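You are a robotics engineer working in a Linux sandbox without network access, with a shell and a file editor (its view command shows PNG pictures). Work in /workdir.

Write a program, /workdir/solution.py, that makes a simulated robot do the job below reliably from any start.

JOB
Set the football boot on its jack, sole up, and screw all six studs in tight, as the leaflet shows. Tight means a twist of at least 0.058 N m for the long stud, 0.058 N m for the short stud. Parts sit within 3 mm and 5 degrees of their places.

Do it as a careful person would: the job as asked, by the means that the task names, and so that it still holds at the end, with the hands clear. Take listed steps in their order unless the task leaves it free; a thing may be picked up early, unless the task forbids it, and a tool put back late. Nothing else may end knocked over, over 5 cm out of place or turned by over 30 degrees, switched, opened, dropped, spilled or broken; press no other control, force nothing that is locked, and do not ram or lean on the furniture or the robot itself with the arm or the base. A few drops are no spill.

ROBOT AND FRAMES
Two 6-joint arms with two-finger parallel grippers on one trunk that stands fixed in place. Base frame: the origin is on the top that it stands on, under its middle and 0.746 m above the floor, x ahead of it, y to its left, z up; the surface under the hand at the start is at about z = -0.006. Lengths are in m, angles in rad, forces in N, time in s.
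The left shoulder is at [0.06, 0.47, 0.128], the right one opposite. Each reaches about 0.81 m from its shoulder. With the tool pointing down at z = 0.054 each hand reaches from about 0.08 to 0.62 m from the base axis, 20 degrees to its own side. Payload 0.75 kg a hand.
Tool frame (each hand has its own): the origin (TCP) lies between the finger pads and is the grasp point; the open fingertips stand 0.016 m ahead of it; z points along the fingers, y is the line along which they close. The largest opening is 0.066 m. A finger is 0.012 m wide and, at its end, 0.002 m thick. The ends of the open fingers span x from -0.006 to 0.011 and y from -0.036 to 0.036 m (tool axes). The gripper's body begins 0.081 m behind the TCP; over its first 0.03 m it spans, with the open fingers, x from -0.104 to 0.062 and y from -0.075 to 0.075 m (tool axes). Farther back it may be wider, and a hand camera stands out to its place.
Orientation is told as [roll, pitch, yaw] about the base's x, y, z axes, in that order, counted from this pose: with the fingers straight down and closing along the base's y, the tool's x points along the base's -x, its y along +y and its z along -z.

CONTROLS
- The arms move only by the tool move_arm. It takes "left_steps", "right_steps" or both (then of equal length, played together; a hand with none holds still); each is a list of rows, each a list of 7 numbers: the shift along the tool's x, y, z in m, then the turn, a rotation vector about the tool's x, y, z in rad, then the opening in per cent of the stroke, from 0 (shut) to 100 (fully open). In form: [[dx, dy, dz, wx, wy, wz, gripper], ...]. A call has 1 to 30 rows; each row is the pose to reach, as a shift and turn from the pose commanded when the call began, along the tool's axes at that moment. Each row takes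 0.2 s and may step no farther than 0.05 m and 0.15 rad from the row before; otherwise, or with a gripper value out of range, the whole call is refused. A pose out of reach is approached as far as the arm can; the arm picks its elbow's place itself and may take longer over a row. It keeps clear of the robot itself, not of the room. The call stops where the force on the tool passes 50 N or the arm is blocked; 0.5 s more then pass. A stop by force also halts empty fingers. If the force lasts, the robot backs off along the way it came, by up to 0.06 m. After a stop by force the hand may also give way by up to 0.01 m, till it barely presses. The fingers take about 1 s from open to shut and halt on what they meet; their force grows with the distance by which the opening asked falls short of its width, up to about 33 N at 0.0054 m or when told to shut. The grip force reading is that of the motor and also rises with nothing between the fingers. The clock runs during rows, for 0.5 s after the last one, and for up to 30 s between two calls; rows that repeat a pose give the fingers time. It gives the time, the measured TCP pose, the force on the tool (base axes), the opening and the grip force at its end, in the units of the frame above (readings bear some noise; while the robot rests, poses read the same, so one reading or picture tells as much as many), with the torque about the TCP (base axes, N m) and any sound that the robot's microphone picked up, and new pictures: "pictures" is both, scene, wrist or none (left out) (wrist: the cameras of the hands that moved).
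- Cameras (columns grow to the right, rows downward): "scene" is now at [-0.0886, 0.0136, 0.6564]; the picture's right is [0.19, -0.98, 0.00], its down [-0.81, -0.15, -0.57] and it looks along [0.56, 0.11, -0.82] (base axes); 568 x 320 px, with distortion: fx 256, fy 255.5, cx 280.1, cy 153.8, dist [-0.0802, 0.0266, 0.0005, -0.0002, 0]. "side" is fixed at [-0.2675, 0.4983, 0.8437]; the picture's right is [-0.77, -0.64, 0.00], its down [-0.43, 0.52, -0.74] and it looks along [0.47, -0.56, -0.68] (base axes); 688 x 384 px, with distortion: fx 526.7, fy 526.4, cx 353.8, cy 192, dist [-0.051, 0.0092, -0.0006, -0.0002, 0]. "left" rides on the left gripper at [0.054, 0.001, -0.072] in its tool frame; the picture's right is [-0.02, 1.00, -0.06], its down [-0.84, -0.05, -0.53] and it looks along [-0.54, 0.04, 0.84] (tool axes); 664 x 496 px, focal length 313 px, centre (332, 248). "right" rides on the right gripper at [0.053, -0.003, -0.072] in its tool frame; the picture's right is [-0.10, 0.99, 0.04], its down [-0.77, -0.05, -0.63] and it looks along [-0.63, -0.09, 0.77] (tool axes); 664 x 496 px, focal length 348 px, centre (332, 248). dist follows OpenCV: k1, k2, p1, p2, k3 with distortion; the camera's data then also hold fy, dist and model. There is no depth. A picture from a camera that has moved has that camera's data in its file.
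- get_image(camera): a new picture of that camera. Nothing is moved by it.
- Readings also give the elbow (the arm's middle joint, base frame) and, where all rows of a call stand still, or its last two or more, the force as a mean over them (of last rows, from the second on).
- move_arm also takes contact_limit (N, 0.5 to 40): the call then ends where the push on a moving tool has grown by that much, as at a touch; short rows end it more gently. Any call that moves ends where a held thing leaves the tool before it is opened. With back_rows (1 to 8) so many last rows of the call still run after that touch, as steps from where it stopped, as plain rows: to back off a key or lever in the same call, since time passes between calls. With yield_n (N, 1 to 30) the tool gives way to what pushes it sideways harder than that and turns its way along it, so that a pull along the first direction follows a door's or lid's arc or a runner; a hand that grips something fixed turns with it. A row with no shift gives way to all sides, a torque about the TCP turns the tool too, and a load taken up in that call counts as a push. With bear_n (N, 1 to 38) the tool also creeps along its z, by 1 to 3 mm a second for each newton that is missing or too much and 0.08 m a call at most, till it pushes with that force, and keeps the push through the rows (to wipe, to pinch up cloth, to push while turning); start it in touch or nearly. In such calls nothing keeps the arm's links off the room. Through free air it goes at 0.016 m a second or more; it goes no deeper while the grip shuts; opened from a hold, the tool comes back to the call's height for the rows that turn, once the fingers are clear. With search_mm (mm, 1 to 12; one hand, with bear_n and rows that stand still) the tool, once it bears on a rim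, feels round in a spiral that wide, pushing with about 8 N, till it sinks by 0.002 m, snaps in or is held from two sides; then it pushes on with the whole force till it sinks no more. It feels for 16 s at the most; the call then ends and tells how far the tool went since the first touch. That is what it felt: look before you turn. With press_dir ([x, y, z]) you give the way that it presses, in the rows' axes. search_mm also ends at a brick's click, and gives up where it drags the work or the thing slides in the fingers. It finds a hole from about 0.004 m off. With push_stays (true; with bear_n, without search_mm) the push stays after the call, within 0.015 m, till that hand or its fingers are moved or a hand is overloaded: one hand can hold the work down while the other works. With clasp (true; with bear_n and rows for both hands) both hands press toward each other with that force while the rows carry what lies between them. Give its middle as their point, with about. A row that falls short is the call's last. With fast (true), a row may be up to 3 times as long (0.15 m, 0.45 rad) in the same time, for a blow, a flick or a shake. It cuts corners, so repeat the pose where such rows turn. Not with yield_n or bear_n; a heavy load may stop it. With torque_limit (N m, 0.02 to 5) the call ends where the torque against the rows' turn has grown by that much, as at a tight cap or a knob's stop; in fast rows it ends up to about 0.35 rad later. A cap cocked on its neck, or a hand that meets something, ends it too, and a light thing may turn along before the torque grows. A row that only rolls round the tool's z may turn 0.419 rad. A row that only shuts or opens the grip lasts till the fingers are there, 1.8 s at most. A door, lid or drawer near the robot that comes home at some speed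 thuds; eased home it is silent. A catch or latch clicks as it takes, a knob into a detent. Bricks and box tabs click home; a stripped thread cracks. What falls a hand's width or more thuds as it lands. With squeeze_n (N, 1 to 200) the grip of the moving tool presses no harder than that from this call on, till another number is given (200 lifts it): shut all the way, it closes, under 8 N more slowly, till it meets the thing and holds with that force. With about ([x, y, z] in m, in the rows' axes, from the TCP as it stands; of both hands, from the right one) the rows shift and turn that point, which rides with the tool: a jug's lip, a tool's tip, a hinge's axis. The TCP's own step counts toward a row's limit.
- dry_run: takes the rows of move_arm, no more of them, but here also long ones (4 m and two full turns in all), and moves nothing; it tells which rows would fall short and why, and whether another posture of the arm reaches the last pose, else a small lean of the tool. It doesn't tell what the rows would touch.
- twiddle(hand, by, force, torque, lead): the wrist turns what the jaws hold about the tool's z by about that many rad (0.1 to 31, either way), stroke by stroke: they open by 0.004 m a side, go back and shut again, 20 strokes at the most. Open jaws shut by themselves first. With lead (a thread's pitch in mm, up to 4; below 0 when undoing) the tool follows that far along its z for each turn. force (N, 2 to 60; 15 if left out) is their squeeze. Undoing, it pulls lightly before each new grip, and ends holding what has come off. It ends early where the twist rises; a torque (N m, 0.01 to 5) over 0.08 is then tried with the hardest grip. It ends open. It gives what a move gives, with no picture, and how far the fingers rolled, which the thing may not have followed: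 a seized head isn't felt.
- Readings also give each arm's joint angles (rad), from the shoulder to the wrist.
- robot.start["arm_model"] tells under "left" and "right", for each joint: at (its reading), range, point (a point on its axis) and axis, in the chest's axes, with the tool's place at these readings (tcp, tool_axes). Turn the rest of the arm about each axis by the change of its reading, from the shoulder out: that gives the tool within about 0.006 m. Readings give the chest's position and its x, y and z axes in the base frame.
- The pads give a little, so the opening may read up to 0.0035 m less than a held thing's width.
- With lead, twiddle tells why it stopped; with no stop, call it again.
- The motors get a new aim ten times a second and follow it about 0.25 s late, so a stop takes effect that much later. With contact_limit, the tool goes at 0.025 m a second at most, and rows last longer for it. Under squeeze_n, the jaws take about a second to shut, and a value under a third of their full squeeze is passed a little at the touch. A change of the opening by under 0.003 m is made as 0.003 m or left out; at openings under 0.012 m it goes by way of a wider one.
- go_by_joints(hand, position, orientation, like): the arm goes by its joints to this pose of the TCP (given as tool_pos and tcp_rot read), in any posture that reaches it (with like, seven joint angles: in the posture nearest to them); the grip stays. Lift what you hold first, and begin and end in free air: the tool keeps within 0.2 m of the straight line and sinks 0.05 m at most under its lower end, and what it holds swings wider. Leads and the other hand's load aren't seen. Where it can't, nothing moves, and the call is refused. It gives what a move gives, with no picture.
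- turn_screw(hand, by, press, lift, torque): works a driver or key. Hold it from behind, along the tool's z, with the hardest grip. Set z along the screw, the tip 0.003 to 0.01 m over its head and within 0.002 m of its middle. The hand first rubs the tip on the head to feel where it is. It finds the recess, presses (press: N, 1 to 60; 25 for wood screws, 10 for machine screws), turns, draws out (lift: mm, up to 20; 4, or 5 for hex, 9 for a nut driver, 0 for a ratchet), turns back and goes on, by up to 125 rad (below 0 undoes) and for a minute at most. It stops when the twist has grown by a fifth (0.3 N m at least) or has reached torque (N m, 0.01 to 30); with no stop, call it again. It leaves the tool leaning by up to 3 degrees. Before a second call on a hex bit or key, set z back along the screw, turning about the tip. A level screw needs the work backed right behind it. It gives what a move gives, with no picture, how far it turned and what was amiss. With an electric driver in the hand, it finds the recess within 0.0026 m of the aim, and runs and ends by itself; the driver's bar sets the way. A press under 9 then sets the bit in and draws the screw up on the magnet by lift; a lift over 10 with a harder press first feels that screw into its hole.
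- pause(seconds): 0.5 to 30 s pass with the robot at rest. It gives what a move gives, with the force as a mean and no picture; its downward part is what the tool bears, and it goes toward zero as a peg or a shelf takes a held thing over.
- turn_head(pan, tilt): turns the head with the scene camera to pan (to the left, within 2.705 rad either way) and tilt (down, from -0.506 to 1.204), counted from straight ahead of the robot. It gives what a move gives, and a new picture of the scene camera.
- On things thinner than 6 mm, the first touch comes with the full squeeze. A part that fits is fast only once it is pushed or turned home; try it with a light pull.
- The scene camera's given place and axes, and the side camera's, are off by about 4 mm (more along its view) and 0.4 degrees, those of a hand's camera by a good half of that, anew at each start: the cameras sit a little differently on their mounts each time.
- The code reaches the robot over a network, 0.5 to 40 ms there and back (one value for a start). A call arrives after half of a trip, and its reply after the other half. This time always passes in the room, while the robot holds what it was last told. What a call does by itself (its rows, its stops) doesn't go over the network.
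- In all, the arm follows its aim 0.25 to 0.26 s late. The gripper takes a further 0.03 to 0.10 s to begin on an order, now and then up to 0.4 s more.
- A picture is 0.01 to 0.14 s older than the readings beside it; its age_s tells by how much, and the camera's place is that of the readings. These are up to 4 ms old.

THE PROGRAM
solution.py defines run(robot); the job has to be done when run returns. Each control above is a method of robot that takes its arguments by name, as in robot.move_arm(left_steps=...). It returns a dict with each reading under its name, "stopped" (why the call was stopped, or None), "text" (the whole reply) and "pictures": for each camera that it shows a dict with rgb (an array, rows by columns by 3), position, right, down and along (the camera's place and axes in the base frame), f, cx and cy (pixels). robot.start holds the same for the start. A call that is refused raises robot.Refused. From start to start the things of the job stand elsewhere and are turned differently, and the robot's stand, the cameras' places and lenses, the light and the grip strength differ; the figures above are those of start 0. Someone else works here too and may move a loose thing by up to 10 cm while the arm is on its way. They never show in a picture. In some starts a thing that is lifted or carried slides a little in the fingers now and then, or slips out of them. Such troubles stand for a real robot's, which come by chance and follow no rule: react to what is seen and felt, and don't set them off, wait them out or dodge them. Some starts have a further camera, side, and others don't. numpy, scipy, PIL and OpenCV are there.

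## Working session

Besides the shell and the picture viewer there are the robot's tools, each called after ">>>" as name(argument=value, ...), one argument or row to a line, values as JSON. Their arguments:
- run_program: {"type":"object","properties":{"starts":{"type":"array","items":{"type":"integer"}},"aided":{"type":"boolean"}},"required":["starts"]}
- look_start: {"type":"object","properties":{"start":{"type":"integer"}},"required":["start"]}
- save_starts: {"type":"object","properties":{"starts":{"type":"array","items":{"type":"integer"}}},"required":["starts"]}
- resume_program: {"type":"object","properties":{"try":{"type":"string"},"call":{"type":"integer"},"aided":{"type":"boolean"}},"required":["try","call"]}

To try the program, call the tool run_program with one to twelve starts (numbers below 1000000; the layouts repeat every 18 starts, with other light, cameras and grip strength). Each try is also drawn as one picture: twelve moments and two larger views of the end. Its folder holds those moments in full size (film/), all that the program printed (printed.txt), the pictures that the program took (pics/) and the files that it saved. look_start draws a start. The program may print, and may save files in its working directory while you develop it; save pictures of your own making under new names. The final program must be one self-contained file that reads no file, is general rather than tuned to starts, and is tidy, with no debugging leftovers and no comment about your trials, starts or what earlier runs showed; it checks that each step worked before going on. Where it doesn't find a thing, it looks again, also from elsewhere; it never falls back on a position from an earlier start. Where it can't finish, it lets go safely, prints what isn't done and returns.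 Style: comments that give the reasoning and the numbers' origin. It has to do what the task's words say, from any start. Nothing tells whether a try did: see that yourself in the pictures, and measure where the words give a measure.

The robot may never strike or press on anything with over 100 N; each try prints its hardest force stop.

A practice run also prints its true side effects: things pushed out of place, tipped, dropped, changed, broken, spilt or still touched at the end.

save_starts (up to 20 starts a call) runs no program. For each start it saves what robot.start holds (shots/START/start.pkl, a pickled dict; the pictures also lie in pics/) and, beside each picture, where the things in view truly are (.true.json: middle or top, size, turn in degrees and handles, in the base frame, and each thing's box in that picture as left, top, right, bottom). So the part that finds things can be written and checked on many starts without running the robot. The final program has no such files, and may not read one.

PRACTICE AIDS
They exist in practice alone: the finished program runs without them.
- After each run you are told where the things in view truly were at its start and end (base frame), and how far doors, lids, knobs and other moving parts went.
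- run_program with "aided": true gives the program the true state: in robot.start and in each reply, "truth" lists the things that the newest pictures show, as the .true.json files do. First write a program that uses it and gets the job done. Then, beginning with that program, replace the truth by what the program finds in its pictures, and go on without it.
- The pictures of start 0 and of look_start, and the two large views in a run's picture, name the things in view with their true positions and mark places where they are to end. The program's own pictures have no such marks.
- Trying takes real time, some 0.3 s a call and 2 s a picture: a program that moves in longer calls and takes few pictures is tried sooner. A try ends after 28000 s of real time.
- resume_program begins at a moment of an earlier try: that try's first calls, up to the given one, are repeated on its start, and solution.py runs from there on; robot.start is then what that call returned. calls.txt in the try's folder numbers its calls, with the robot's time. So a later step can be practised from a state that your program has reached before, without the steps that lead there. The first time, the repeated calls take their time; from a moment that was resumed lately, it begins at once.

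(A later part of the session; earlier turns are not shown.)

```bash
cd /workdir && cat src/86_screw.py src/90_run.py src/70_workshop.py
```

```text
# ------------------------------------------------------- screwing a stud in

TIGHT = 0.058               # N m, as the job asks
PITCH = 1.0                 # mm a turn
STROKE = 5 * math.pi / 3    # five flats, so that the fingers meet flats again after going back
SPINNING = 0.024            # the opening that clears the corners


def see_socket(shop, view, socket, more=(), **options):
    """Follow the boot, which has some play on its jack; gives where the socket's mouth is."""
    hiding = Solids(shop.things(boot=False) + [stud.solid() for stud in more])
    boot, fit = track_sole(view, shop.boot, shop.bench.mm, hiding, **options)
    note("socket", view.no, fit, (carry(boot, SOCKETS[socket] * shop.bench.mm) - carry(shop.boot, SOCKETS[socket] * shop.bench.mm)) * 1e3)
    if fit < 0.3:
        shop.seated = False
        raise Trouble("the sole is not to be seen where it should be")
    return boot, carry(boot, SOCKETS[socket] * shop.bench.mm)


def see_held_stud(stud, arm, view):
    """Follow a stud that slides or pivots midway between the fingers; gives its fit."""
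    frame = view.tool @ arm.held
    sight = axes_from(frame[:3, 3] - view.eye, view.tool[:3, 1])
    shifts = [[0.4 * MM], [1.3 * MM], [1.5 * MM]] * sight.T
    turns = np.array([0.15 * frame[:3, 2], 0.08 * view.tool[:3, 1]])

    def best_from(start, shifts, turns):
        return max((stud.refine(view, start @ pose(rot_z(spin)), shifts, turns)
                    for spin in (-0.3, 0, 0, 0.3)), key=itemgetter(1))

    # A slide away from the camera shows only in its size, and a tilt hardly at all, as it is
    # seen nearly end on. So each has to earn its place.
    stud.frame, fit = best_from(frame, shifts[:2], turns[:1])
    slid, better = best_from(shift(4.5 * MM * sight[:, 2]) @ frame, shifts, turns[:1])
    note("in hand", view.no, fit, better, (slid - frame)[:3, 3] @ sight * 1e3, stud)
    if better > fit + 0.03 and (slid - frame)[:3, 3] @ sight[:, 2] > 2 * MM:
        stud.frame, fit = slid, better
    pivoted, better = stud.refine(view, stud.frame, shifts[:2], turns)
    if better > fit + 0.03:
        stud.frame, fit = pivoted, better
    note("  so", fit, better, (stud.frame - frame)[:3, 3] @ sight * 1e3, turn_of(inverse(frame) @ stud.frame))
    arm.hold(inverse(view.tool) @ stud.frame, stud.balls())
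    return fit


def tip_to_mouth(shop, arm, socket, **options):
    """From the held stud's tip to the socket's mouth; and the direction that they are seen in."""
    stud, view = shop.in_hand, shop.picture(arm)
    see_held_stud(stud, arm, view)
    mouth = see_socket(shop, view, socket, [stud], **options)[1]
    return mouth - carry(stud.frame, TIP * stud.mm * UP), unit(mouth - view.eye)


def is_caught(shop, arm, socket):
    """A caught stud is seen on its socket's axis. In doubt, a short pull takes the boot along."""
    pressing, tool = arm.command, arm.tool
    before, sight = tip_to_mouth(shop, arm, socket)
    note("caught?", before @ axes_from(sight, UP) * 1e3, before * 1e3)
    if length(np.cross(before, sight)) < 1.5 * MM:
        return True
    for pull in (0.005, 0.008, 0.011):      # friction may swallow the first millimetres
        if arm.tool[2, 3] < tool[2, 3] + 0.0035:
            arm.line(raised(tool, pull), 0.002, free=False)
    parted = length(tip_to_mouth(shop, arm, socket, depth=3 * MM)[0] - before)
    note("pulled", parted * 1e3, (arm.tool - tool)[:3, 3] * 1e3)
    if parted < 2.5 * MM:
        arm.send([pressing] * 2)
    elif before[2] < -2 * MM:
        # The tip was bearing on the boss, so it lies farther along the line of sight than thought.
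        farther = shift(sight @ tool[:3, :3] * before[2] / sight[2])
        arm.hold(farther @ arm.held, shop.in_hand.balls())
    return parted < 2.5 * MM


def start_stud(shop, arm, socket):
    """Stand the held stud in a socket, turn it till the thread has caught it, and let go."""
    stud, solids = shop.in_hand, Solids(shop.things())
    # The socket's lead-in takes a tip that is a millimetre or two off; later tries go round.
    for aside in np.vstack([np.zeros((2, 3)), ring(1.5 * MM, 0, 3)]):
        cost, spin = best_spin(shop, arm, socket, inverse(arm.held), solids)
        if cost == math.inf:
            break
        arm.travel(peeking(arm.placing(stud_in(shop, socket, spin))))
        view = shop.picture(arm)
        if see_held_stud(stud, arm, view) < 0.25:       # it fits by 0.3 to 0.45 where it belongs
            raise Trouble(f"the {stud.kind} stud sits badly in the fingers")
        shop.boot, mouth = see_socket(shop, view, socket, [stud])
        spin = min(spin + np.arange(-0.6, 0.61, 0.05), key=lambda spin: length(
            turn_of(inverse(stud.frame) @ stud_in(shop, socket, spin))))
        tool = shift(aside) @ arm.placing(stud_in(shop, socket, spin))
        tip = carry(arm.held, TIP * stud.mm * UP)
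        arm.line(raised(tool, 0.016), 0.008)
        arm.line(raised(tool, 0.007), 0.003)
        miss = arm.settle(raised(tool, 0.004), tip, 0.6 * MM, MM)
        # Straight down from the pose that was reached, so that no joint has to turn back. The
        # mouth's height is known to 2 mm; the soft arm turns the rest into a few newtons.
        down = raised(arm.tool, miss[2] - 0.009)
        turned = pose(rot_z(-CATCH), mouth) @ shift(-mouth) @ down
        caught = True       # in doubt, let go: a caught stud would lift the boot off its jack
        try:
            arm.line(down, 0.0015, free=False)
            note("down", miss * 1e3, (carry(arm.tool, tip) - mouth) * 1e3, arm)
            arm.through(straight(down, turned, 1, 0.04), free=False)
            caught = is_caught(shop, arm, socket)
        finally:
            if caught:
                stud.frame, stud.socket = stud_in(shop, socket, spin - CATCH), socket
                shop.studs.append(stud)
                shop.in_hand = None
                arm.grip(ASTRIDE)
                arm.line(raised(backed(arm.tool, 0.01), 0.02), 0.006)
        if caught:
            return
        # Straight up: turning back down here could let the thread take after all.
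        arm.line(raised(arm.tool, HOVER), 0.006, free=False)
    raise Trouble(f"the thread does not catch the {stud.kind} stud")


def at_roll(arm, tool, angle):
    """The same tool pose, but with the last joint at this angle."""
    return tool @ pose(rot_z(angle - joints_for(arm.side, tool)[5]))


def over(stud, height):
    """The tool along a standing stud with its fingertips at this height over the stud's middle."""
    return stud.frame @ pose(np.diag([1.0, -1, -1]), (height + 0.016) * UP)


def turning_arm(shop, stud):
    solids, balls = Solids(shop.furniture()), padded(hand_balls(SPINNING), 0.05)
    choice = cheapest((arm.effort([at_roll(arm, over(stud, height), angle) for height in (0, 0.02)
                                   for angle in np.linspace(-2.3, 2.3, 7)], solids, balls)
                       + length(arm.tool[:3, 3] - stud.place), arm) for arm in shop.arms)
    if choice is None:
        raise Trouble("neither hand has room to turn over a stud")
    choice[0].other.park()
    return choice[0]


def from_both_sides(shop, stud, arm):
    first = 0.6 if arm.q[5] > -1 else -2.4
    arm.travel(at_roll(arm, over(stud, DOME[stud.kind][1] * stud.mm + 0.008), first), OPEN)
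    view = shop.picture(arm)
    arm.roll(-3 if first > 0 else 3)
    return view, shop.picture(arm)


def see_standing_stud(shop, stud, views):
    """Measure the stud in two opposite views; gives the gap that is left under its flange."""
    boots, mouths = zip(*(see_socket(shop, view, stud.socket) for view in views))
    mouth = np.mean(mouths, 0)
    shop.boot = shift(mouth - mouths[1]) @ boots[1]
    for view, seen in zip(views, mouths):       # so that the cameras' errors cancel
        view.camera = shift(mouth - seen) @ view.camera
    insert = shop.boot @ shift(SOCKETS[stud.socket] * stud.mm)
    # An empty insert's rim fits by 0.8; with a stud over it, by 0.3 at the most.
    if find_shape(views[0], insert, outline(ring(INSERT * stud.mm), 0.6 * MM), 2)[1] > 0.55:
        shop.studs.remove(stud)
        raise Trouble(f"the {stud.kind} stud has fallen out of its socket")
    trials = []
    for spin, sunk in itertools.product(np.radians(np.arange(0, 60, 10)), np.arange(-1, 7, 1.5) * MM):
        frame = raised(stud_in(shop, stud.socket, spin), -sunk)
        trials.append((sum(stud.scorer(view, frame, MM)(frame[None])[0] for view in views), frame))
    fits = max(([stud.refine(view, frame, 0.6 * MM * LEVEL, 0.08 * UP[None]) for view in views]
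                for _, frame in sorted(trials, key=itemgetter(0))[-3:]),
               key=lambda pair: pair[0][1] + pair[1][1])
    stud.frame = pose(between(fits[0][0], fits[1][0], 0.5)[:3, :3],
                      crossing(views, [frame[:3, 3] for frame, _ in fits]))
    gap = stud.place[2] + FOOT * stud.mm - mouth[2]
    note("standing", views[0].no, fits[0][1], fits[1][1], (stud.place - mouth) * 1e3, "gap", gap * 1e3, turn_of(inverse(fits[0][0]) @ fits[1][0])[2], stud)
    # Orange fits by 0.5 in each view; silver mirrors the white sole and may reach only half that.
    if fits[0][1] + fits[1][1] < (0.7 if stud.kind == "short" else 0.4):
        shop.lose(stud)
        raise Trouble(f"the {stud.kind} stud does not stand in its socket")
    return gap


def check_hold(arm):
    # The hexagon reads 13 to 16.5 mm between the pads, the boss under it 17.4 and more.
    if arm.reply["stopped"] or not 0.012 < arm.width < 0.0172:
        raise Trouble("the fingers have no hold on the standing stud")


def regrip(arm, tool, squeeze):
    """Open, roll back by whole flats, make good the arm's drift and shut again."""
    if not arm.opening:
        arm.grip(SPINNING)
        arm.roll(-math.floor((arm.q[5] + STROKE / 2 + 0.1) / (math.pi / 3)) * math.pi / 3)
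    miss = arm.settle(at_roll(arm, tool, arm.q[5]), 0.012 * UP, 1.2 * MM, MM, 3)
    arm.grip(0, squeeze)
    note("regrip", miss * 1e3, (arm.tool - tool)[:3, 3] * 1e3, arm)
    check_hold(arm)


def turn_stud(stud, arm, by):
    """Turn it on by this angle; gives the twist that is read at the end."""
    stud.turns += by / (2 * math.pi)
    arm.roll(by)
    check_hold(arm)
    return arm.twist()


def run_down(stud, arm, tool, goal):
    """Spin a stud in by whole strokes, with a light grip, till it has made so many turns."""
    while stud.turns < goal - 0.1:
        regrip(arm, tool, 10)
        turn_stud(stud, arm, min(2 * math.pi * (goal - stud.turns), STROKE / 2 - arm.q[5]))


def pull_tight(stud, arm, tool):
    """Turn in small steps till the stud has stopped and holds the twist that is asked.

    The twist counts from that of the free steps, which is the joint's friction. Fingertips that
    rub on the boss add up to 0.18 N m more. But only a stud that has stopped prises the fingers
    apart, which takes 0.14 N m at the least: 20 N on corners that are 7 mm off line.
    """
    for _ in range(6):
        regrip(arm, tool, 20)
        narrowest, stiff = arm.width, False
        while arm.q[5] < STROKE / 2 - 0.2:
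            friction = np.median(arm.free_twists)
            # Half a radian past the stop, the fingers would walk off the hexagon.
            twist = turn_stud(stud, arm, 0.06 if stiff else 0.2) - friction
            note("  step", int(stiff), "%.1f %.2f" % (arm.width * 1e3, arm.twist()))
            narrowest = min(narrowest, arm.width)
            needed = TIGHT if arm.width > narrowest + 0.45 * MM else TIGHT + 0.18
            if twist > needed:
                # One reading is good to 0.025 N m only.
                twist = np.mean([turn_stud(stud, arm, 0.01) for _ in range(3)]) - friction
                note("  readings", twist, needed, friction, stud.turns)
                if twist > needed + 0.03:
                    return
            stiff = twist > 0.08 or needed == TIGHT
            arm.free_twists += [] if stiff else [twist + friction]
    raise Trouble(f"a {stud.kind} stud turns without getting tight")


def tighten(shop, stud):
    arm = turning_arm(shop, stud)
    gap = see_standing_stud(shop, stud, from_both_sides(shop, stud, arm))
    # The fingertips stay 3 mm over the boss, and the hexagon sinks between them.
    tool = over(stud, FOOT * stud.mm - gap + 3 * MM)
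    roll = (joints_for(arm.side, tool)[5] + STROKE / 2) % (math.pi / 3) - STROKE / 2
    tool = at_roll(arm, tool, roll)
    arm.opening = SPINNING
    arm.roll(roll - arm.q[5])
    arm.settle(raised(tool, gap + 0.02), 0.012 * UP, along=4 * MM)
    arm.line(raised(tool, 0.002), 0.005)
    # Whole strokes must end short of the seat. The gap may read a millimetre too wide, but all
    # studs of a set take the same number of turns, to within a third of one.
    usual = min((other.turns - 0.5 for other in shop.studs if other.tight), default=math.inf)
    try:
        run_down(stud, arm, tool, min(usual, stud.turns + gap / stud.mm / PITCH
                                      - (0.6 if usual < math.inf else 1.5)))
        pull_tight(stud, arm, tool)
    finally:
        arm.grip(ASTRIDE)
        arm.line(raised(arm.tool, HOVER), 0.006)
    gap = see_standing_stud(shop, stud, from_both_sides(shop, stud, arm))
    if gap > 1.6 * MM and stud.turns < usual:
        raise Trouble(f"a {stud.kind} stud binds {gap / MM:.1f} mm above its seat")
    stud.tight = True
    note("TIGHT", stud.kind, stud.socket, stud.turns)


def fetch_stud(shop, kind):
    """Stand one more stud of this kind in its socket, or at least bring one nearer to that."""
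    loose = [stud for stud in shop.studs if stud.kind == kind and stud.socket is None]
    empty = [socket for socket, wanted in enumerate(KINDS)
             if wanted == kind and all(stud.socket != socket for stud in shop.studs)]
    plan = cheapest(plan for stud in loose for plan in direct_plans(shop, stud, empty))
    if plan:
        stud, arm, grip, socket = plan
        note("plan", arm.side, socket, "slant", math.degrees(math.acos(-grip[2, 2])))
        pick_stud(shop, stud, arm, grip)
        start_stud(shop, arm, socket)
    elif not any(move_stud(shop, stud) for stud in loose):
        for stud in loose:      # what seems out of all reach may have been seen wrongly
            shop.lose(stud)
        find_missing(shop)


def fit_stud(shop, kind):
    """Get one more stud of this kind in tight, going on from wherever it is."""
    if not shop.seated:
        mount_boot(shop)
    for _ in range(4):          # enough to find one, move it, start it and tighten it
        for stud in shop.studs:
            if stud.socket is not None and not stud.tight:
                checkpoint(shop, "started")
                return tighten(shop, stud)
        fetch_stud(shop, kind)
    raise Trouble(f"no {kind} stud lies within reach")


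# ------------------------------------------------------------------ the job

def clear_jack(shop):
    """Lay out the studs that the boot would cover, or that lie awkwardly."""
    find_missing(shop)
    settled = []
    for _ in range(20):
        stud = next((stud for stud in shop.studs if stud not in settled), None)
        if stud is None:
            break
        if is_handy(shop, stud) or not move_stud(shop, stud):
            settled.append(stud)


def take_stock(shop):
    """After a mishap: fingers that meet have lost their load; a stud still held is laid down."""
    for arm in shop.arms:
        if not arm.opening and arm.grip(0) < 0.003:
            arm.grip(ASTRIDE)
            shop.in_hand = None
        if shop.in_hand and arm.held is not None:
            lay_down(shop, arm)


def keep_trying(shop, step, *arguments, tries=8):
    for count in range(tries):
        shop.setbacks = count
        try:
            take_stock(shop)
            return step(shop, *arguments)
        except (Trouble, shop.robot.Refused) as trouble:
            note("TROUBLE", trouble)
            reason = trouble
    raise Trouble(reason)


def work(shop):
    if not shop.seated:
        keep_trying(shop, clear_jack)
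        checkpoint(shop, "cleared")
        keep_trying(shop, mount_boot)
    for kind in KINDS[sum(stud.tight for stud in shop.studs):]:
        checkpoint(shop, "next stud")
        keep_trying(shop, fit_stud, kind)
    keep_trying(shop, mount_boot)       # a last look that the work has not shifted it


def withdraw(shop, arm):
    """Set down on the table what the hand may still hold, and take it out of the way."""
    if arm.held is not None:
        solids, balls = Solids(shop.things()), np.vstack([hand_balls(OPEN), arm.load])
        height = shop.bench.table + np.max(balls[:, 2] + balls[:, 3]) + MM
        rows = grid(np.arange(0.1, 0.45, 0.04), np.arange(-0.5, 0.5, 0.04), range(6)).reshape(-1, 3)
        choice = cheapest((length(tool - arm.tool) + arm.effort([tool, raised(tool, 0.05)], solids, balls),
                           tool) for tool in flat_poses(rows, height) @ pose(rot_y(math.pi)))
        if choice is None:
            raise Trouble("there is no free place on the table")
        arm.travel(raised(choice[0], 0.05))
        arm.line(choice[0], 0.005, free=False)
        arm.grip(OPEN)
        arm.line(raised(arm.tool, 0.08))
    arm.park()


def run(robot):
    shop = Workshop(robot)
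    try:
        survey(shop, keep_trying(shop, Workshop.get_bearings, tries=3))
        checkpoint(shop, "surveyed")
        work(shop)
        print("Done: the boot sits on its jack and all six studs are tight.")
    except Trouble as trouble:
        print(f"Not done, because {trouble}: the boot is {'' if shop.seated else 'not '}on its jack, "
              f"and {len(KINDS) - sum(stud.tight for stud in shop.studs)} studs are not tight.")
    for arm in sorted(shop.arms, key=lambda arm: arm.held is not None):
        try:
            keep_trying(shop, withdraw, arm, tries=3)
        except Trouble as trouble:
            print(f"The {arm.side} hand is not clear, because {trouble}.")
# -------------------------------------------------------------- the workshop

class Workshop:
    """The robot, all that it knows of the things before it, and its ways of looking."""

    def __init__(self, robot):
        self.robot = robot
        self.left, self.right = self.arms = [Arm(robot, side, self.obstacles)
                                             for side in ("left", "right")]
        self.left.other, self.right.other = self.right, self.left
        self.brackets = {arm: View(robot.start["pictures"][arm.side], arm).bracket
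                         for arm in self.arms}
        self.bench = Bench(self.arms)
        self.boot = None        # the boot's pose while it rests somewhere
        self.seated = False     # whether it was last seen sitting on its jack
        self.studs = []         # those that lie or stand at a known place
        self.in_hand = None     # the stud that is being carried
        self.leads = []         # where a stud was last seen before it got away
        self.blanks = []        # where one was looked for in vain
        self.setbacks = 0       # failed tries at the present step

    def nearest_arm(self, place):
        """The arm to look or work at a place with; the other one makes way."""
        arm = min(self.arms, key=lambda arm: length(place - SHOULDER[arm.side])
                  + 0.3 * length(place - arm.tool[:3, 3]))
        arm.other.park()
        return arm

    def lose(self, stud):
        """This stud is no longer known to be where it was."""
        self.studs.remove(stud)
        self.leads.append(stud.place.copy())

    def furniture(self):
        boot = [] if self.boot is None else boot_solids(self.boot, self.bench.mm)
        return self.bench.solids() + boot

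    def things(self, but=None, boot=True):
        return ((self.furniture() if boot else self.bench.solids())
                + [stud.solid() for stud in self.studs if stud is not but])

    def obstacles(self, arm):
        return self.things() + arm.other.solids(arm.other.q)

    def picture(self, arm):
        return View(self.robot.get_image(camera=arm.side)["pictures"][arm.side], arm)

    def overview(self, pan=0.0, tilt=0.98):
        return View(self.robot.turn_head(pan=pan, tilt=tilt)["pictures"]["scene"])

    def viewpoints(self, arm, target, distances, slant, count=500, toward=-UP):
        """Reachable tool poses, with their joints, from which the camera has the target a
        little beyond its fingertips, looking at most `slant` off the given direction."""
        eye = self.brackets[arm][:3, 3]
        sight = axes_from([0.005, 0, 0.02] - eye, [1, 0, 0])
        middle = axes_from(toward, [1, 0.1, 0.1])
        found = []
        for _ in range(count):
            side, spin = RANDOM.uniform(-math.pi, math.pi, 2)
            looking = middle @ rot_z(side) @ rot_y(slant * RANDOM.uniform() ** 0.7) @ rot_z(spin)
            tool = pose(looking @ sight.T, target - RANDOM.uniform(*distances) * looking[:, 2])
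            tool = tool @ shift(-eye)
            q = joints_for(arm.side, tool)
            if in_range(q):
                found.append((tool, q))
        return found

    def in_sight(self, arm, tool, points, solids):
        """Which points the hand's camera would see from this tool pose, fingers open."""
        camera = tool @ self.brackets[arm]
        x, y, z = carry(inverse(camera), points).T
        # Above the fingertips the whole width is free, below them only the gap.
        framed = (np.abs(y) < 0.58 * z) & (np.abs(x) < np.where(y < -0.25 * z, 0.8, 0.25) * z)
        return framed & ~solids.hide(camera[:3, 3], points)

    def look_at(self, arm, points, distances, slant=0.7, toward=-UP):
        """A picture of these points from a clear viewpoint: near, square on and easy to reach."""
        solids, balls = arm.surroundings(OPEN)
        hiding, target = Solids(self.furniture()), points.mean(0)

        def cost(choice):
            tool, q = choice
            sight = target - carry(tool, self.brackets[arm][:3, 3])
            return (10 * (1 - self.in_sight(arm, tool, points, hiding).mean()) + 20 * length(sight)
                    + 2 * angle_between(sight, toward) + 0.5 * length(q - arm.q) + awkwardness(q))

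        for tool, q in sorted(self.viewpoints(arm, target, distances, slant, 1500, toward), key=cost):
            if arm.clearance(q, solids, balls) > arm.margin:
                arm.travel(tool, OPEN)
                return self.picture(arm)
        raise Trouble(f"the {arm.side} hand has nowhere to look from")

    def calibrate(self, arm, wanted=6):
        """Look at holes and bolts from very different postures and solve for the arm's errors."""
        bench, taken, views = self.bench, [], []
        for attempt in range(wanted + 6):
            marks = bench.landmarks(bench.numbers) + MM * UP
            solids, balls = arm.surroundings(OPEN)

            def worth(choice):
                tool, q = choice
                seen = self.in_sight(arm, tool, marks, solids)
                novelty = min((length((q - other) * [2, 2, 1.5, 1, 1, 0.5]) for other in taken),
                              default=-length(q - arm.q))
                return 3 * seen[:6].all() + 0.2 * seen.sum() + novelty - awkwardness(q)

            choices = [choice for part in (0.15, 0.35, 0.5) for choice in self.viewpoints(
                arm, between(bench.rack, bench.jack, part)[:3, 3], (0.2, 0.4), 0.85)]
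            # Till it is calibrated, the hand may be 15 mm and 8 degrees from where it is read.
            tool, q = next((choice for choice in sorted(choices, key=worth, reverse=True)
                            if arm.clearance(choice[1], solids, balls) > arm.margin + 0.015),
                           (None, None))
            if tool is None:
                continue
            arm.travel(tool, OPEN)
            taken.append(q)
            view = self.picture(arm)
            if bench.note_holes(view, 0.2 if len(views) < 2 else 0.08):
                bench.solve()
                holes = bench.sightings[view]
                bench.note_landmarks(view, 12, solids)
                bench.sightings[view] = holes | bench.sightings[view]
                bench.solve()
                views.append(view)
            if len(views) == wanted:
                arm.margin = 0.015
                return views
        raise Trouble(f"the {arm.side} hand's camera does not make out the rack's holes")

    def get_bearings(self):
        """Find jack, rack and leaflet and calibrate both arms; gives the pictures taken."""
        for arm in self.arms:
            arm.park()
            arm.forget_errors()
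        self.bench = Bench(self.arms)
        for pan, tilt in ((0, 0.98), (-0.3, 0.9), (0.3, 1.05)):
            overview = self.overview(pan, tilt)
            if self.bench.find_roughly(overview) and self.bench.find_leaflet(overview):
                break
        if self.bench.numbers is None:
            raise Trouble("jack and rack are not to be seen")
        self.boot = find_boot([overview], self.bench)[0]
        views = []
        for arm in (self.right, self.left):
            arm.other.park()
            views += self.calibrate(arm)
        for reach in (6, 2):
            for view in views:
                self.bench.note_landmarks(view, reach, Solids(self.furniture()))
            miss = self.bench.solve(6)
        if miss > 0.8:
            raise Trouble("the arms' calibration does not agree with the pictures")
        return views + [overview]
```

```bash
cd /workdir && cat src/80_mount.py && cat dev/dbg.py && cat dev/off.py && cat dev/l.sh dev/sum.sh dev/ed.py dev/e21.py
```

```text
# ------------------------------------------------------- mounting the boot
# No wrist can turn the boot right over above the table. So one hand lifts it by its last and
# holds it sideways, and the other takes it by the waist from the sole's side and sets it down.

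def seat_pose(bench):
    return bench.jack @ pose(np.diag([1.0, -1, -1]), np.r_[PIN[:2], SEAT + LAST_TOP] * bench.mm)


def boot_grips(x, z, depth, tilts, mm):
    """Tool poses in the boot's frame that close across it, with the fingertips `depth` beyond
    the point x, z; each comes with its lean from the square grip."""
    return [(abs(math.sin(tilt)), pose(rot_y(tilt) @ rot_z(flip), np.array([x, 0, z]) * mm)
             @ shift((depth * mm - 0.016) * UP)) for tilt in tilts for flip in (0, math.pi)]


def last_grips(mm):
    return boot_grips(22, LAST_TOP - 2, 12, math.pi + np.array([0, -0.25, 0.25]), mm)


def waist_grips(mm):
    return boot_grips(21, 5, 30, np.arange(-0.75, 0.1, 0.15), mm)


def instep_grips(mm):
    """From sole to instep, as near the boot's middle as the opening allows."""
    return [(abs(lean), pose(axes_from(side * rot_z(lean)[:, 1], [way, 0, 0]), np.array([72, 3, 27]) * mm)
             @ shift((10 * mm - 0.016) * UP))
            for side, way, lean in itertools.product((1, -1), (1, -1), np.linspace(-0.6, 0.6, 7))]


def backed(tool, by):
    return tool @ shift(-by * UP)


def locate_boot(shop):
    """Look at the boot from above; gives the picture."""
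    bench = shop.bench
    for _ in range(3):
        if shop.boot is None:
            for arm in shop.arms:
                arm.park()
            shop.boot = find_boot([shop.overview()], bench)[0]
        arm = shop.nearest_arm(shop.boot[:3, 3])
        ends = np.array([(-45, 0, 70), (0, 0, 85), (140, 0, 35), (90, 45, 35), (90, -35, 35)])
        view = shop.look_at(arm, carry(shop.boot, ends * bench.mm), (0.27, 0.36), 0.4)
        expected = shop.boot
        shop.boot, fit = find_boot([view], bench)
        note("boot", fit, length((shop.boot - expected)[:3, 3]), shop.boot[2, :3])
        if fit < 0.7:
            shop.boot = None
        elif length((shop.boot - expected)[:3, 3]) < 0.03:
            return view
    raise Trouble("the boot is not to be seen")


def grasp_boot(shop, view, arms, grips, width):
    """Lift the boot, just seen in this picture, by the easiest of these grips; gives the arm."""
    solids, balls = Solids(shop.things(boot=False)), padded(hand_balls(OPEN), 0.1)
    choice = cheapest((lean + arm.effort([shop.boot @ grip, backed(shop.boot @ grip, 0.06),
                                          raised(shop.boot @ grip, 0.06)], solids, balls), arm, grip)
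                      for lean, grip in grips for arm in arms)
    if choice is None:
        raise Trouble("the boot lies where the fingers cannot get round it")
    arm, grip = choice
    arm.other.park()
    arm.travel(backed(shop.boot @ grip, 0.06), OPEN)
    expected = shop.boot @ grip
    shop.boot, fit = find_boot([view, shop.picture(arm)], shop.bench)
    note("boot close", fit, (shop.boot @ grip - expected)[:3, 3] * 1e3, shop.boot[2, :3])
    if fit < 0.65 or length((shop.boot @ grip - expected)[:3, 3]) > 0.012:
        raise Trouble("the boot is no longer where it was seen")
    arm.settle(backed(shop.boot @ grip, 0.045), within=2 * MM, along=5 * MM)
    arm.line(shop.boot @ grip, 0.01)
    arm.settle(shop.boot @ grip, within=2 * MM)
    if abs(arm.grip(0) - width) > 0.007:
        arm.grip(OPEN)
        arm.line(backed(arm.tool, 0.06))
        raise Trouble("the fingers did not close on the boot")
    note("grasped", arm)
    arm.hold(inverse(arm.tool) @ shop.boot, boot_balls(shop.bench.mm))
    shop.boot = None
    arm.line(raised(arm.tool, 0.05), 0.008)
    return arm


def stand_boot_up(shop, arm):
    """Set a boot that is held by its instep down on the far edge of its sole, 27 degrees short
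    of upright: the hand then clears the table, and the boot rights itself from up to 40."""
    bench, mm = shop.bench, shop.bench.mm
    solids, hand = Solids(shop.things()), hand_balls(OPEN) + [0, 0, 0, 2 * MM]
    side = np.sign(arm.held[2, 1])
    edge = np.array([72, 3 + 34 * side, 0]) * mm
    tipped = pose(turn([-0.47 * side, 0, 0]), edge + 3 * MM * UP) @ shift(-edge)
    around = (SOLE + 22 * unit(SOLE - [45, 0, 2]) + 4 * UP) * mm
    choices = []
    for boot in flat_poses(RANDOM.uniform([0.1, -0.15, 0], [0.45, 0.45, 7], (3000, 3)), bench.table):
        tool = arm.placing(boot @ tipped)
        cost = arm.effort([tool, raised(tool, 0.04), backed(tool, 0.06)], solids, hand)
        if cost < math.inf and solids.distance(carry(boot, np.linspace(around, 0.006 * UP, 8))).min() > 0:
            cost += min(shop.left.effort([boot @ grip], solids, hand) for _, grip in last_grips(mm)[:2])
            choices.append((cost + length(tool - arm.tool) / 3, boot, tool))
    choice = cheapest(choices)
    if choice is None:
        raise Trouble("there is no free place to stand the boot")
    boot, tool = choice
    arm.travel(raised(tool, 0.04))
    arm.line(tool, 0.005, free=False)
    arm.grip(OPEN)
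    shop.boot = boot
    arm.line(backed(tool, 0.06), 0.005)


def lift_boot(shop):
    """Get the boot into one of the hands, however it rests."""
    view, mm = locate_boot(shop), shop.bench.mm
    if abs(shop.boot[2, 2]) < 0.7:
        stand_boot_up(shop, grasp_boot(shop, view, shop.arms, instep_grips(mm), 54 * mm))
        view = locate_boot(shop)
    if shop.boot[2, 2] < -0.7:
        take_boot(shop, shop.boot)
    else:
        grasp_boot(shop, view, [shop.left], last_grips(mm), 26 * mm)


def seating_grip(shop):
    """The squarest grip on the waist with which the right hand reaches the jack."""
    seat, solids = seat_pose(shop.bench), Solids(shop.bench.solids())
    choice = cheapest((3 * lean + shop.right.effort(
        [seat @ grip, raised(seat @ grip, 0.05), backed(seat @ grip, 0.06)], solids,
        padded(hand_balls(OPEN), 0.05)), grip) for lean, grip in waist_grips(shop.bench.mm))
    if choice is None:
        raise Trouble("the jack is out of reach")
    return choice[0]


def meeting_place(shop, take):
    """A pose for the boot, on its side and as low as can be, that suits both arms."""
    giver, taker = shop.arms
    solids, hand = Solids(shop.things()), hand_balls(OPEN) + [0, 0, 0, 0.025]
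    laden = np.vstack([hand, giver.load + [0, 0, 0, 0.03]])
    choices = []
    for _ in range(4000):
        way = rot_z(RANDOM.uniform(0, math.pi))[:, 0]
        boot = pose(axes_from(way, np.cross(RANDOM.choice([-1, 1]) * UP, way)),
                    RANDOM.uniform([0.1, -0.1, 0.1], [0.35, 0.25, 0.3]))
        tool = giver.placing(boot)
        cost = 8 * boot[2, 3] + taker.effort([boot @ take, backed(boot @ take, 0.08)], solids, hand)
        if cost < math.inf:
            choices.append((cost + giver.effort([tool, backed(tool, 0.05)], solids, laden), boot))
    choice = cheapest(choices)
    if choice is None:
        raise Trouble("the hands have no room to pass the boot")
    return choice[0]


def take_boot(shop, boot):
    """Grip the boot, which is at this pose, by its waist with the right hand."""
    arm, mm, take = shop.right, shop.bench.mm, seating_grip(shop)
    if shop.left.held is None:
        shop.left.park()
    arm.travel(backed(boot @ take, 0.06), OPEN)
    expected = boot
    boot, fit = track_sole(shop.picture(arm), boot, mm, None)
    note("nearer", fit, (inverse(expected) @ boot)[:3, 3] * 1e3)
    if fit < 0.25:
        raise Trouble("the sole is no longer where it was seen")
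    arm.settle(backed(boot @ take, 0.045), within=1.5 * MM, along=5 * MM)
    arm.line(boot @ take, 0.01)
    arm.settle(boot @ take, within=2 * MM, along=3 * MM)
    if not 0.046 < arm.grip(0) < 0.06:
        arm.grip(OPEN)
        arm.line(backed(arm.tool, 0.06))
        raise Trouble("the fingers did not close on the boot's waist")
    arm.hold(inverse(arm.tool) @ boot, boot_balls(mm))
    shop.boot = None


def pass_boot(shop):
    (giver, taker), mm = shop.arms, shop.bench.mm
    giver.travel(giver.placing(meeting_place(shop, seating_grip(shop))))
    expected = giver.tool @ giver.held
    view = shop.look_at(taker, carry(expected, SOCKETS * mm), (0.16, 0.24), 0.7, expected[:3, 2])
    boot = find_sole(view, expected, mm, 0.03)
    if boot is None:
        raise Trouble("the sole of the lifted boot is not to be seen")
    note("passing", (inverse(expected) @ boot)[:3, 3] * 1e3, turn_of(inverse(expected) @ boot))
    giver.hold(inverse(giver.tool) @ boot, boot_balls(mm))
    take_boot(shop, boot)
    giver.grip(OPEN)
    giver.line(backed(giver.tool, 0.05))


def see_held_boot(shop, arm):
    """Follow the boot in the fingers; gives where the last's hole is in the tool frame."""
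    held, fit = fit_held_sole(shop.picture(arm), arm.held, shop.bench.mm)
    note("held", fit, (held @ inverse(arm.held))[:3, 3] * 1e3, turn_of(held @ inverse(arm.held)))
    if fit > 0.2:       # half of the sole is out of the picture, so a good fit is 0.3 to 0.4
        arm.hold(held, boot_balls(shop.bench.mm))
    return carry(arm.held, LAST_TOP * shop.bench.mm * UP)


def seat_boot(shop):
    """Feel the last's hole onto the pin: it is too narrow for the arm to hit by sight."""
    arm, mm, seat = shop.right, shop.bench.mm, seat_pose(shop.bench)
    pin_length = (PIN[2] - SEAT) * mm
    shop.left.park()
    see_held_boot(shop, arm)
    arm.travel(arm.placing(raised(seat, 0.05)))
    # The search finds the hole from 4 mm off; later tries begin nearly that far round the first.
    for aside in np.vstack([np.zeros((3, 3)), ring(3 * MM, 0, 4)]):
        see_held_boot(shop, arm)
        arm.line(arm.placing(raised(seat @ shift(aside), pin_length + 0.01)), 0.006)
        hole = see_held_boot(shop, arm)
        above = arm.placing(raised(seat @ shift(aside), pin_length + 3 * MM))
        miss = arm.settle(above, hole)
        # The rows' axes are those of the tool as it is read.
        down = [float(part) for part in -arm.as_read[2, :3]]
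        arm.send([arm.command] * 5, bear_n=5, search_mm=5, press_dir=down)
        off = carry(inverse(seat) @ arm.tool, see_held_boot(shop, arm)) - LAST_TOP * mm * UP
        note("searched", off * 1e3, miss * 1e3)
        if -off[2] < pin_length / 3 and length(off[:2]) < 0.008:
            shop.boot = seat
            arm.grip(OPEN)
            arm.line(backed(arm.tool, 0.06), 0.01)
            return
        arm.line(raised(arm.tool, 0.015 + max(0, pin_length + off[2])), 0.006)
    raise Trouble("the boot does not go onto the pin")


def check_seat(shop):
    """Look for the sole over the jack; gives the boot's pose if it is there, seated or not."""
    mm, seat = shop.bench.mm, seat_pose(shop.bench)
    arm = shop.nearest_arm(seat[:3, 3])
    view = shop.look_at(arm, carry(seat, (SOCKETS - UP) * mm), (0.17, 0.25), 0.5)
    hiding = Solids(shop.things(boot=False))
    # Studs hide the sockets, which alone tell a tilt; the outline then has to fit a level sole.
    boot, fit = max((track_sole(view, guess, mm, hiding)
                     for guess in (seat, find_sole(view, seat, mm, 0.03)) if guess is not None),
                    key=itemgetter(1))
    off = inverse(seat) @ boot
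    note("seated", view.no, fit, off[:3, 3] * 1e3, turn_of(off))
    # Anywhere but down on the pin, the boot is off by far more than the camera errs.
    shop.seated = fit > 0.35 and length(off[:3, 3]) < 0.006 and length(turn_of(off)) < 0.07
    return boot if fit > 0.35 else None


def mount_boot(shop):
    """Go on from wherever the boot is: on the table, in either hand or askew on the jack."""
    for arm in shop.arms:
        if arm.held is not None and abs(arm.held[1, 2]) > 0.7:      # by the instep
            stand_boot_up(shop, arm)
    if shop.left.held is None and shop.right.held is None:
        on_table = shop.boot is not None and shop.boot[2, 2] > -0.7
        boot = None if on_table else check_seat(shop)
        if boot is None:
            shop.boot = shop.boot if on_table else None
            lift_boot(shop)
        else:
            shop.boot = boot
            if shop.seated:
                return
            take_boot(shop, boot)
    if shop.right.held is None:
        pass_boot(shop)
    seat_boot(shop)
    boot = check_seat(shop)
    if not shop.seated:
        raise Trouble("the boot does not sit on its jack")
    shop.boot = pose(axes_from(-UP, boot[:3, 0]), boot[:3, 3])



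# ---- development only
import pickle, time, traceback, sys
np.set_printoptions(precision=2,suppress=True,linewidth=200)
_LOG=open('log.txt','w'); _T0=time.time(); _PICS=[]; _N=[0]; TRUTH=[None]
def say(*a): print('%4d %4.0f'%(_N[0],time.time()-_T0),*a,file=_LOG,flush=True)
class Spy:
    def __init__(s,r): s.r=r; s.start=r.start; s.Refused=r.Refused; TRUTH[0]=r.start.get('truth')
    def __getattr__(s,n):
        def f(**k):
            r=getattr(s.r,n)(**k); _N[0]+=1
            if r.get('truth'): TRUTH[0]=r['truth']
            ex=[l for l in r['text'].split('\n') if not l.startswith(('left_','right_','chest','head','time','truth','taken','pictures','scene','left:','right:','stops so far')) and 'joints allow' not in l]
            if ex and n!='get_image': say('   !',n,[e[:110] for e in ex],*[(h,r[h+'_tool_pos'],r[h+'_joint angles']) for h in ('left','right') if h+'_steps' in k and 'bear_n' not in k])
            return r
        return f
_vi=View.__init__
def _vinit(s,picture,arm=None):
    _vi(s,picture,arm); s.no=len(_PICS); cv2.imwrite('v%03d.png'%s.no,s.rgb[...,::-1])
    _PICS.append(dict(pic={k:v for k,v in picture.items() if k!='rgb'},side=arm and arm.side,reply=arm and {k:v for k,v in arm.reply.items() if k not in('pictures','truth')},errors=arm and arm.errors.copy(),truth=TRUTH[0],call=_N[0],boot=_W[0].__dict__.get('boot') if _W else None,held=arm and arm.held,studs=[dict(x.__dict__) for x in _W[0].__dict__.get('studs',[])] if _W else []))
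View.__init__=_vinit
def near(p,name=''):
    if not TRUTH[0]: return None
    t=min([t for t in TRUTH[0] if name in t['name']] or TRUTH[0],key=lambda t:length(np.array(t['centre'])-p)); return t['name'][:5],t['centre'],t['yaw'],t['tilt']
def dump(w,name='state.pkl'):
    pickle.dump(dict(pics=_PICS,errors=[a.errors for a in w.arms],numbers=w.bench.numbers,guess=w.bench.guess,leaflet=w.bench.leaflet,boot=w.boot,brackets=[w.brackets[a] for a in w.arms],
        sight={v.no:s for v,s in w.bench.sightings.items()},offs=[w.bench.camera_offsets[a] for a in w.arms],studs=[dict(s.__dict__) for s in w.studs]),open(name,'wb'))
import copy,io,shutil,os
class _P(pickle.Pickler):
    def persistent_id(s,o):
        if isinstance(o,Spy): return 'robot'
        if isinstance(o,type) and o.__name__ in globals() and globals()[o.__name__] is o and o.__module__==View.__module__: return 'class '+o.__name__
def save(w,tag=''):
    """checkpoint of the whole Workshop, to resume from this call"""
    keep=w.bench.sightings; w.bench.sightings={}
    with open('cp%d.pkl'%_N[0],'wb') as f: _P(f).dump(w)
    w.bench.sightings=keep; say('checkpoint',_N[0],tag); dump(w)
def restore(robot,run,call):
    spy=Spy(robot)
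    class U(pickle.Unpickler):
        def persistent_load(s,i): return spy if i=='robot' else globals()[i[6:]]
    w=U(open('/workdir/runs/%s/cp%d.pkl'%(run,call),'rb')).load(); _N[0]=call; _W.append(w)
    for a in w.arms:
        old=a.q_read; a.read(robot.start); say('restored',a.side,(a.q_read-old)*1e3)
    return w
def told(a): r=a.reply; s=a.side; return 'w%.1f g%.0f F%s T%s %s'%(a.width*1e3,r[s+'_grip_force'],np.round(r[s+'_wrist_force'],1),np.round(r[s+'_wrist_torque'],2),r['stopped'] or '')
def tboot():
    t=[t for t in TRUTH[0] or [] if 'boot' in t['name']]; return t and (t[0]['centre'],t[0]['yaw'],t[0]['tilt'])
def _fmt(a):
    if isinstance(a,(float,np.floating)): return '%.3f'%a
    if isinstance(a,Stud): return 'est y%d t%d | truth %s'%(np.degrees(heading(a.frame[:3,2] if a.frame[2,2]<.95 else a.frame[:3,0])),np.degrees(math.acos(np.clip(a.frame[2,2],-1,1))),near(a.place))
    if isinstance(a,Arm): return told(a)+' sag'+str(np.round(a.sag*1e3))
    return a
def note(*a):
    say(*map(_fmt,a))
    if _PICS: _PICS[-1].setdefault('note',[]).append([dict(x.__dict__) if isinstance(x,Stud) else x for x in a if not isinstance(x,(Arm,Exception))])
def checkpoint(w,tag): save(w,tag)
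_W=[]; _wi=Workshop.__init__
def _winit(s,r): _W.append(s); _wi(s,r)
Workshop.__init__=_winit
_run=run
def run(robot):
    try: _run(Spy(robot))
    except Exception: say(traceback.format_exc()); print(traceback.format_exc()[-300:])
    dump(_W[0])
# offline: rebuild a Workshop and its views from a run directory
import sys,pickle,os; sys.path.insert(0,'/workdir')
from sol import *
import sol
np.set_printoptions(precision=2,suppress=True,linewidth=200)
class FakeRobot:
    def __init__(s,start): s.start=start
def load(run,name='state.pkl'):
    d='/workdir/runs/'+run; S=pickle.load(open(d+'/'+name,'rb'))
    w=Workshop(FakeRobot(pickle.load(open('/workdir/shots/0/start.pkl','rb'))))
    for a,e,b,o in zip(w.arms,S['errors'],S['brackets'],S['offs']): a.errors=e; w.brackets[a]=b; w.bench.camera_offsets[a]=o
    w.bench.numbers,w.bench.guess,w.bench.leaflet,w.boot=S['numbers'],S['guess'],S['leaflet'],S['boot']
    V=[]
    for k,p in enumerate(S['pics']):
        arm=p['side'] and getattr(w,p['side'])
        if arm: arm.read(p['reply'])
        f=d+'/v%03d.png'%k
        v=View(dict(p['pic'],rgb=cv2.imread(f)[...,::-1]),arm); v.no=k; v.truth=p['truth']; v.call=p['call']; v.note=p.get('note') or []; v.boot=p.get('boot'); v.held=p.get('held'); v.studs=p.get('studs'); V.append(v)
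    w.bench.sightings={V[k]:s for k,s in S['sight'].items() if k<len(V)}
    return w,V,S
def ortho(v,o,ex,ey,xr,yr,s=4,grid=10,gamma=0.65):
    xs=np.arange(xr[0],xr[1],1/s); ys=np.arange(yr[1],yr[0],-1/s); gx,gy=np.meshgrid(xs,ys)
    P=np.asarray(o)+gx[...,None]*np.asarray(ex)/1e3+gy[...,None]*np.asarray(ey)/1e3; uv=v.project(P).astype(np.float32)-.5
    im=cv2.remap(v.rgb[...,::-1].copy(),uv[...,0],uv[...,1],cv2.INTER_CUBIC); im=(255*(im/255.)**gamma).astype(np.uint8)
    for x in range(int(np.ceil(xr[0]/grid))*grid,xr[1],grid):
        for y in range(int(np.ceil(yr[0]/grid))*grid,yr[1],grid): cv2.drawMarker(im,(int((x-xr[0])*s),int((yr[1]-y)*s)),(0,255,255) if x and y else (0,0,255),0,3)
        if x%(2*grid)==0: cv2.putText(im,str(x),(int((x-xr[0])*s)-8,10),0,0.35,(255,255,255))
    for y in range(int(np.ceil(yr[0]/grid))*grid,yr[1],grid): cv2.putText(im,str(y),(0,int((yr[1]-y)*s)+3),0,0.35,(255,255,255))
    return im
def tile(ims,cols,out='/workdir/dev/v.png'):
    if os.path.exists(out): os.remove(out)
    h=max(i.shape[0] for i in ims); w=max(i.shape[1] for i in ims); M=np.zeros(((len(ims)+cols-1)//cols*h,cols*w,3),np.uint8)
    for k,i in enumerate(ims): M[k//cols*h:k//cols*h+i.shape[0],k%cols*w:k%cols*w+i.shape[1]]=i
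    cv2.imwrite(out,M)
def crop(v,p,half=None,size=240,pts=(),label='',gamma=0.7):
    c=v.project(p); half=half or max(12,0.02*v.pixels_per_m(p)); s=size/2/half
    g=(np.arange(size)+.5)/s-half; uv=(np.stack(np.meshgrid(g,g),-1)+c-.5).astype(np.float32)
    im=cv2.remap(v.rgb[...,::-1].copy(),uv,None,cv2.INTER_CUBIC); im=(255*(im/255.)**gamma).astype(np.uint8)
    for P,col in zip(pts,((255,0,255),(0,255,255),(255,255,0))):
        for u in (v.project(P).reshape(-1,2)-c+half)*s:
            if np.abs(u).max()<5000: cv2.circle(im,(int(u[0]),int(u[1])),0 if len(P)>30 else 2,col,-1)
    cv2.putText(im,'%s %s'%(v.no,label),(2,11),0,0.4,(0,255,255)); return im
def note(*a): pass
sol.note=note
if os.path.exists('/workdir/dev/v.png'): os.remove('/workdir/dev/v.png')
def cp(run,call):
    class U(pickle.Unpickler):
        def persistent_load(s,i): return None if i=='robot' else getattr(sol,i[6:])
    return U(open('/workdir/runs/%s/cp%d.pkl'%(run,call),'rb')).load()
def put(arm,tool):
    q=joints_for(arm.side,tool); arm.q_read=q-Arm.joint_error(q-arm.errors[:6],arm.errors)
def studs_of(S): 
    out=[]
    for d in S:
        s=Stud(d['kind'],d['frame'],d['mm']); s.__dict__.update(d); out.append(s)
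    return out
#!/bin/bash
# l.sh run from to [width]
awk -v a=$2 -v b=$3 '$1>=a && $1<=b' /workdir/runs/$1/log.txt | sed 's/^ *\([0-9]*\) *[0-9]* /\1 /; s/ \+/ /g; s/ sag.*//; s/! move_arm//; s/the right tool went since the first touch/went/' | grep -v " step \| regrip " | cut -c1-${4:-150}
#!/bin/bash
for d in /workdir/runs/$1_start*; do echo "== ${d##*/} tight=$(grep -c TIGHT $d/log.txt) $(tail -1 $d/log.txt | cut -c1-10)"; grep -E "TROUBLE|Error|pulled|nudged|thud|  ! " $d/log.txt | grep -v "it sank\|bear" | cut -c1-${2:-150} | head -${3:-8}; done
def sub(f,a,b,n=1):
    f='/workdir/'+f; s=open(f).read(); assert s.count(a)>=1,(f,a)
    assert n==0 or s.count(a)==1,('many',f,a); open(f,'w').write(s.replace(a,b))
def app(f,t): open('/workdir/'+f,'a').write(t)
def cut(f,a,b,new):
    """replace from the start of a up to (not including) b"""
    f='/workdir/'+f; s=open(f).read(); i=s.index(a); j=s.index(b,i+1) if b else len(s); open(f,'w').write(s[:i]+new+s[j:])
def run(robot):
    w=restore(robot,'030_start38',97); _N[0]=137; w.boot=None; w.right.opening=0; w.left.opening=OPEN
    for a in w.arms: a.forget_command()
    try: keep_trying(w,mount_boot,tries=3)
    except Exception: say(traceback.format_exc()); print(traceback.format_exc()[-300:])
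    dump(w)
```

```bash
cd /workdir && ls runs/032_start52 | head -40; tail -5 runs/032_start52/log.txt | cut -c1-250; tail -5 runs/032_start52/calls.txt | cut -c1-200; cat runs/032_start52/printed.txt | tail -5; free -g
```

```text
calls.txt
film
film.png
log.txt
pics
printed.txt
solution.py
v000.png
v001.png
v002.png
v003.png
v004.png
v005.png
v006.png
v007.png
v008.png
v009.png
v010.png
v011.png
v012.png
v013.png
v014.png
v015.png
v016.png
v017.png
v018.png
  33   74 inspect 15 short 1.462 [278.48  87.84  13.8 ] est y163 t89 | truth ('short', [0.276, 0.085, 0.014], 164.0, 90) 0.292
  35   80 inspect 16 short 1.403 [424.44 128.45   4.36] est y-68 t89 | truth ('short', [0.421, 0.127, 0.005], -69.0, 90) 0.371
  38   89 inspect 17 short 1.570 [ 439.16 -135.97    4.36] est y-118 t89 | truth ('short', [0.434, -0.138, 0.005], -119.0, 90) 0.589
36 93.6 s move_arm
37 97.2 s move_arm
38 97.2 s get_image
39 101.8 s move_arm
40 101.8 s get_image
               total        used        free      shared  buff/cache   available
Mem:               3           0           3           0           0           3
Swap:              0           0           0
```

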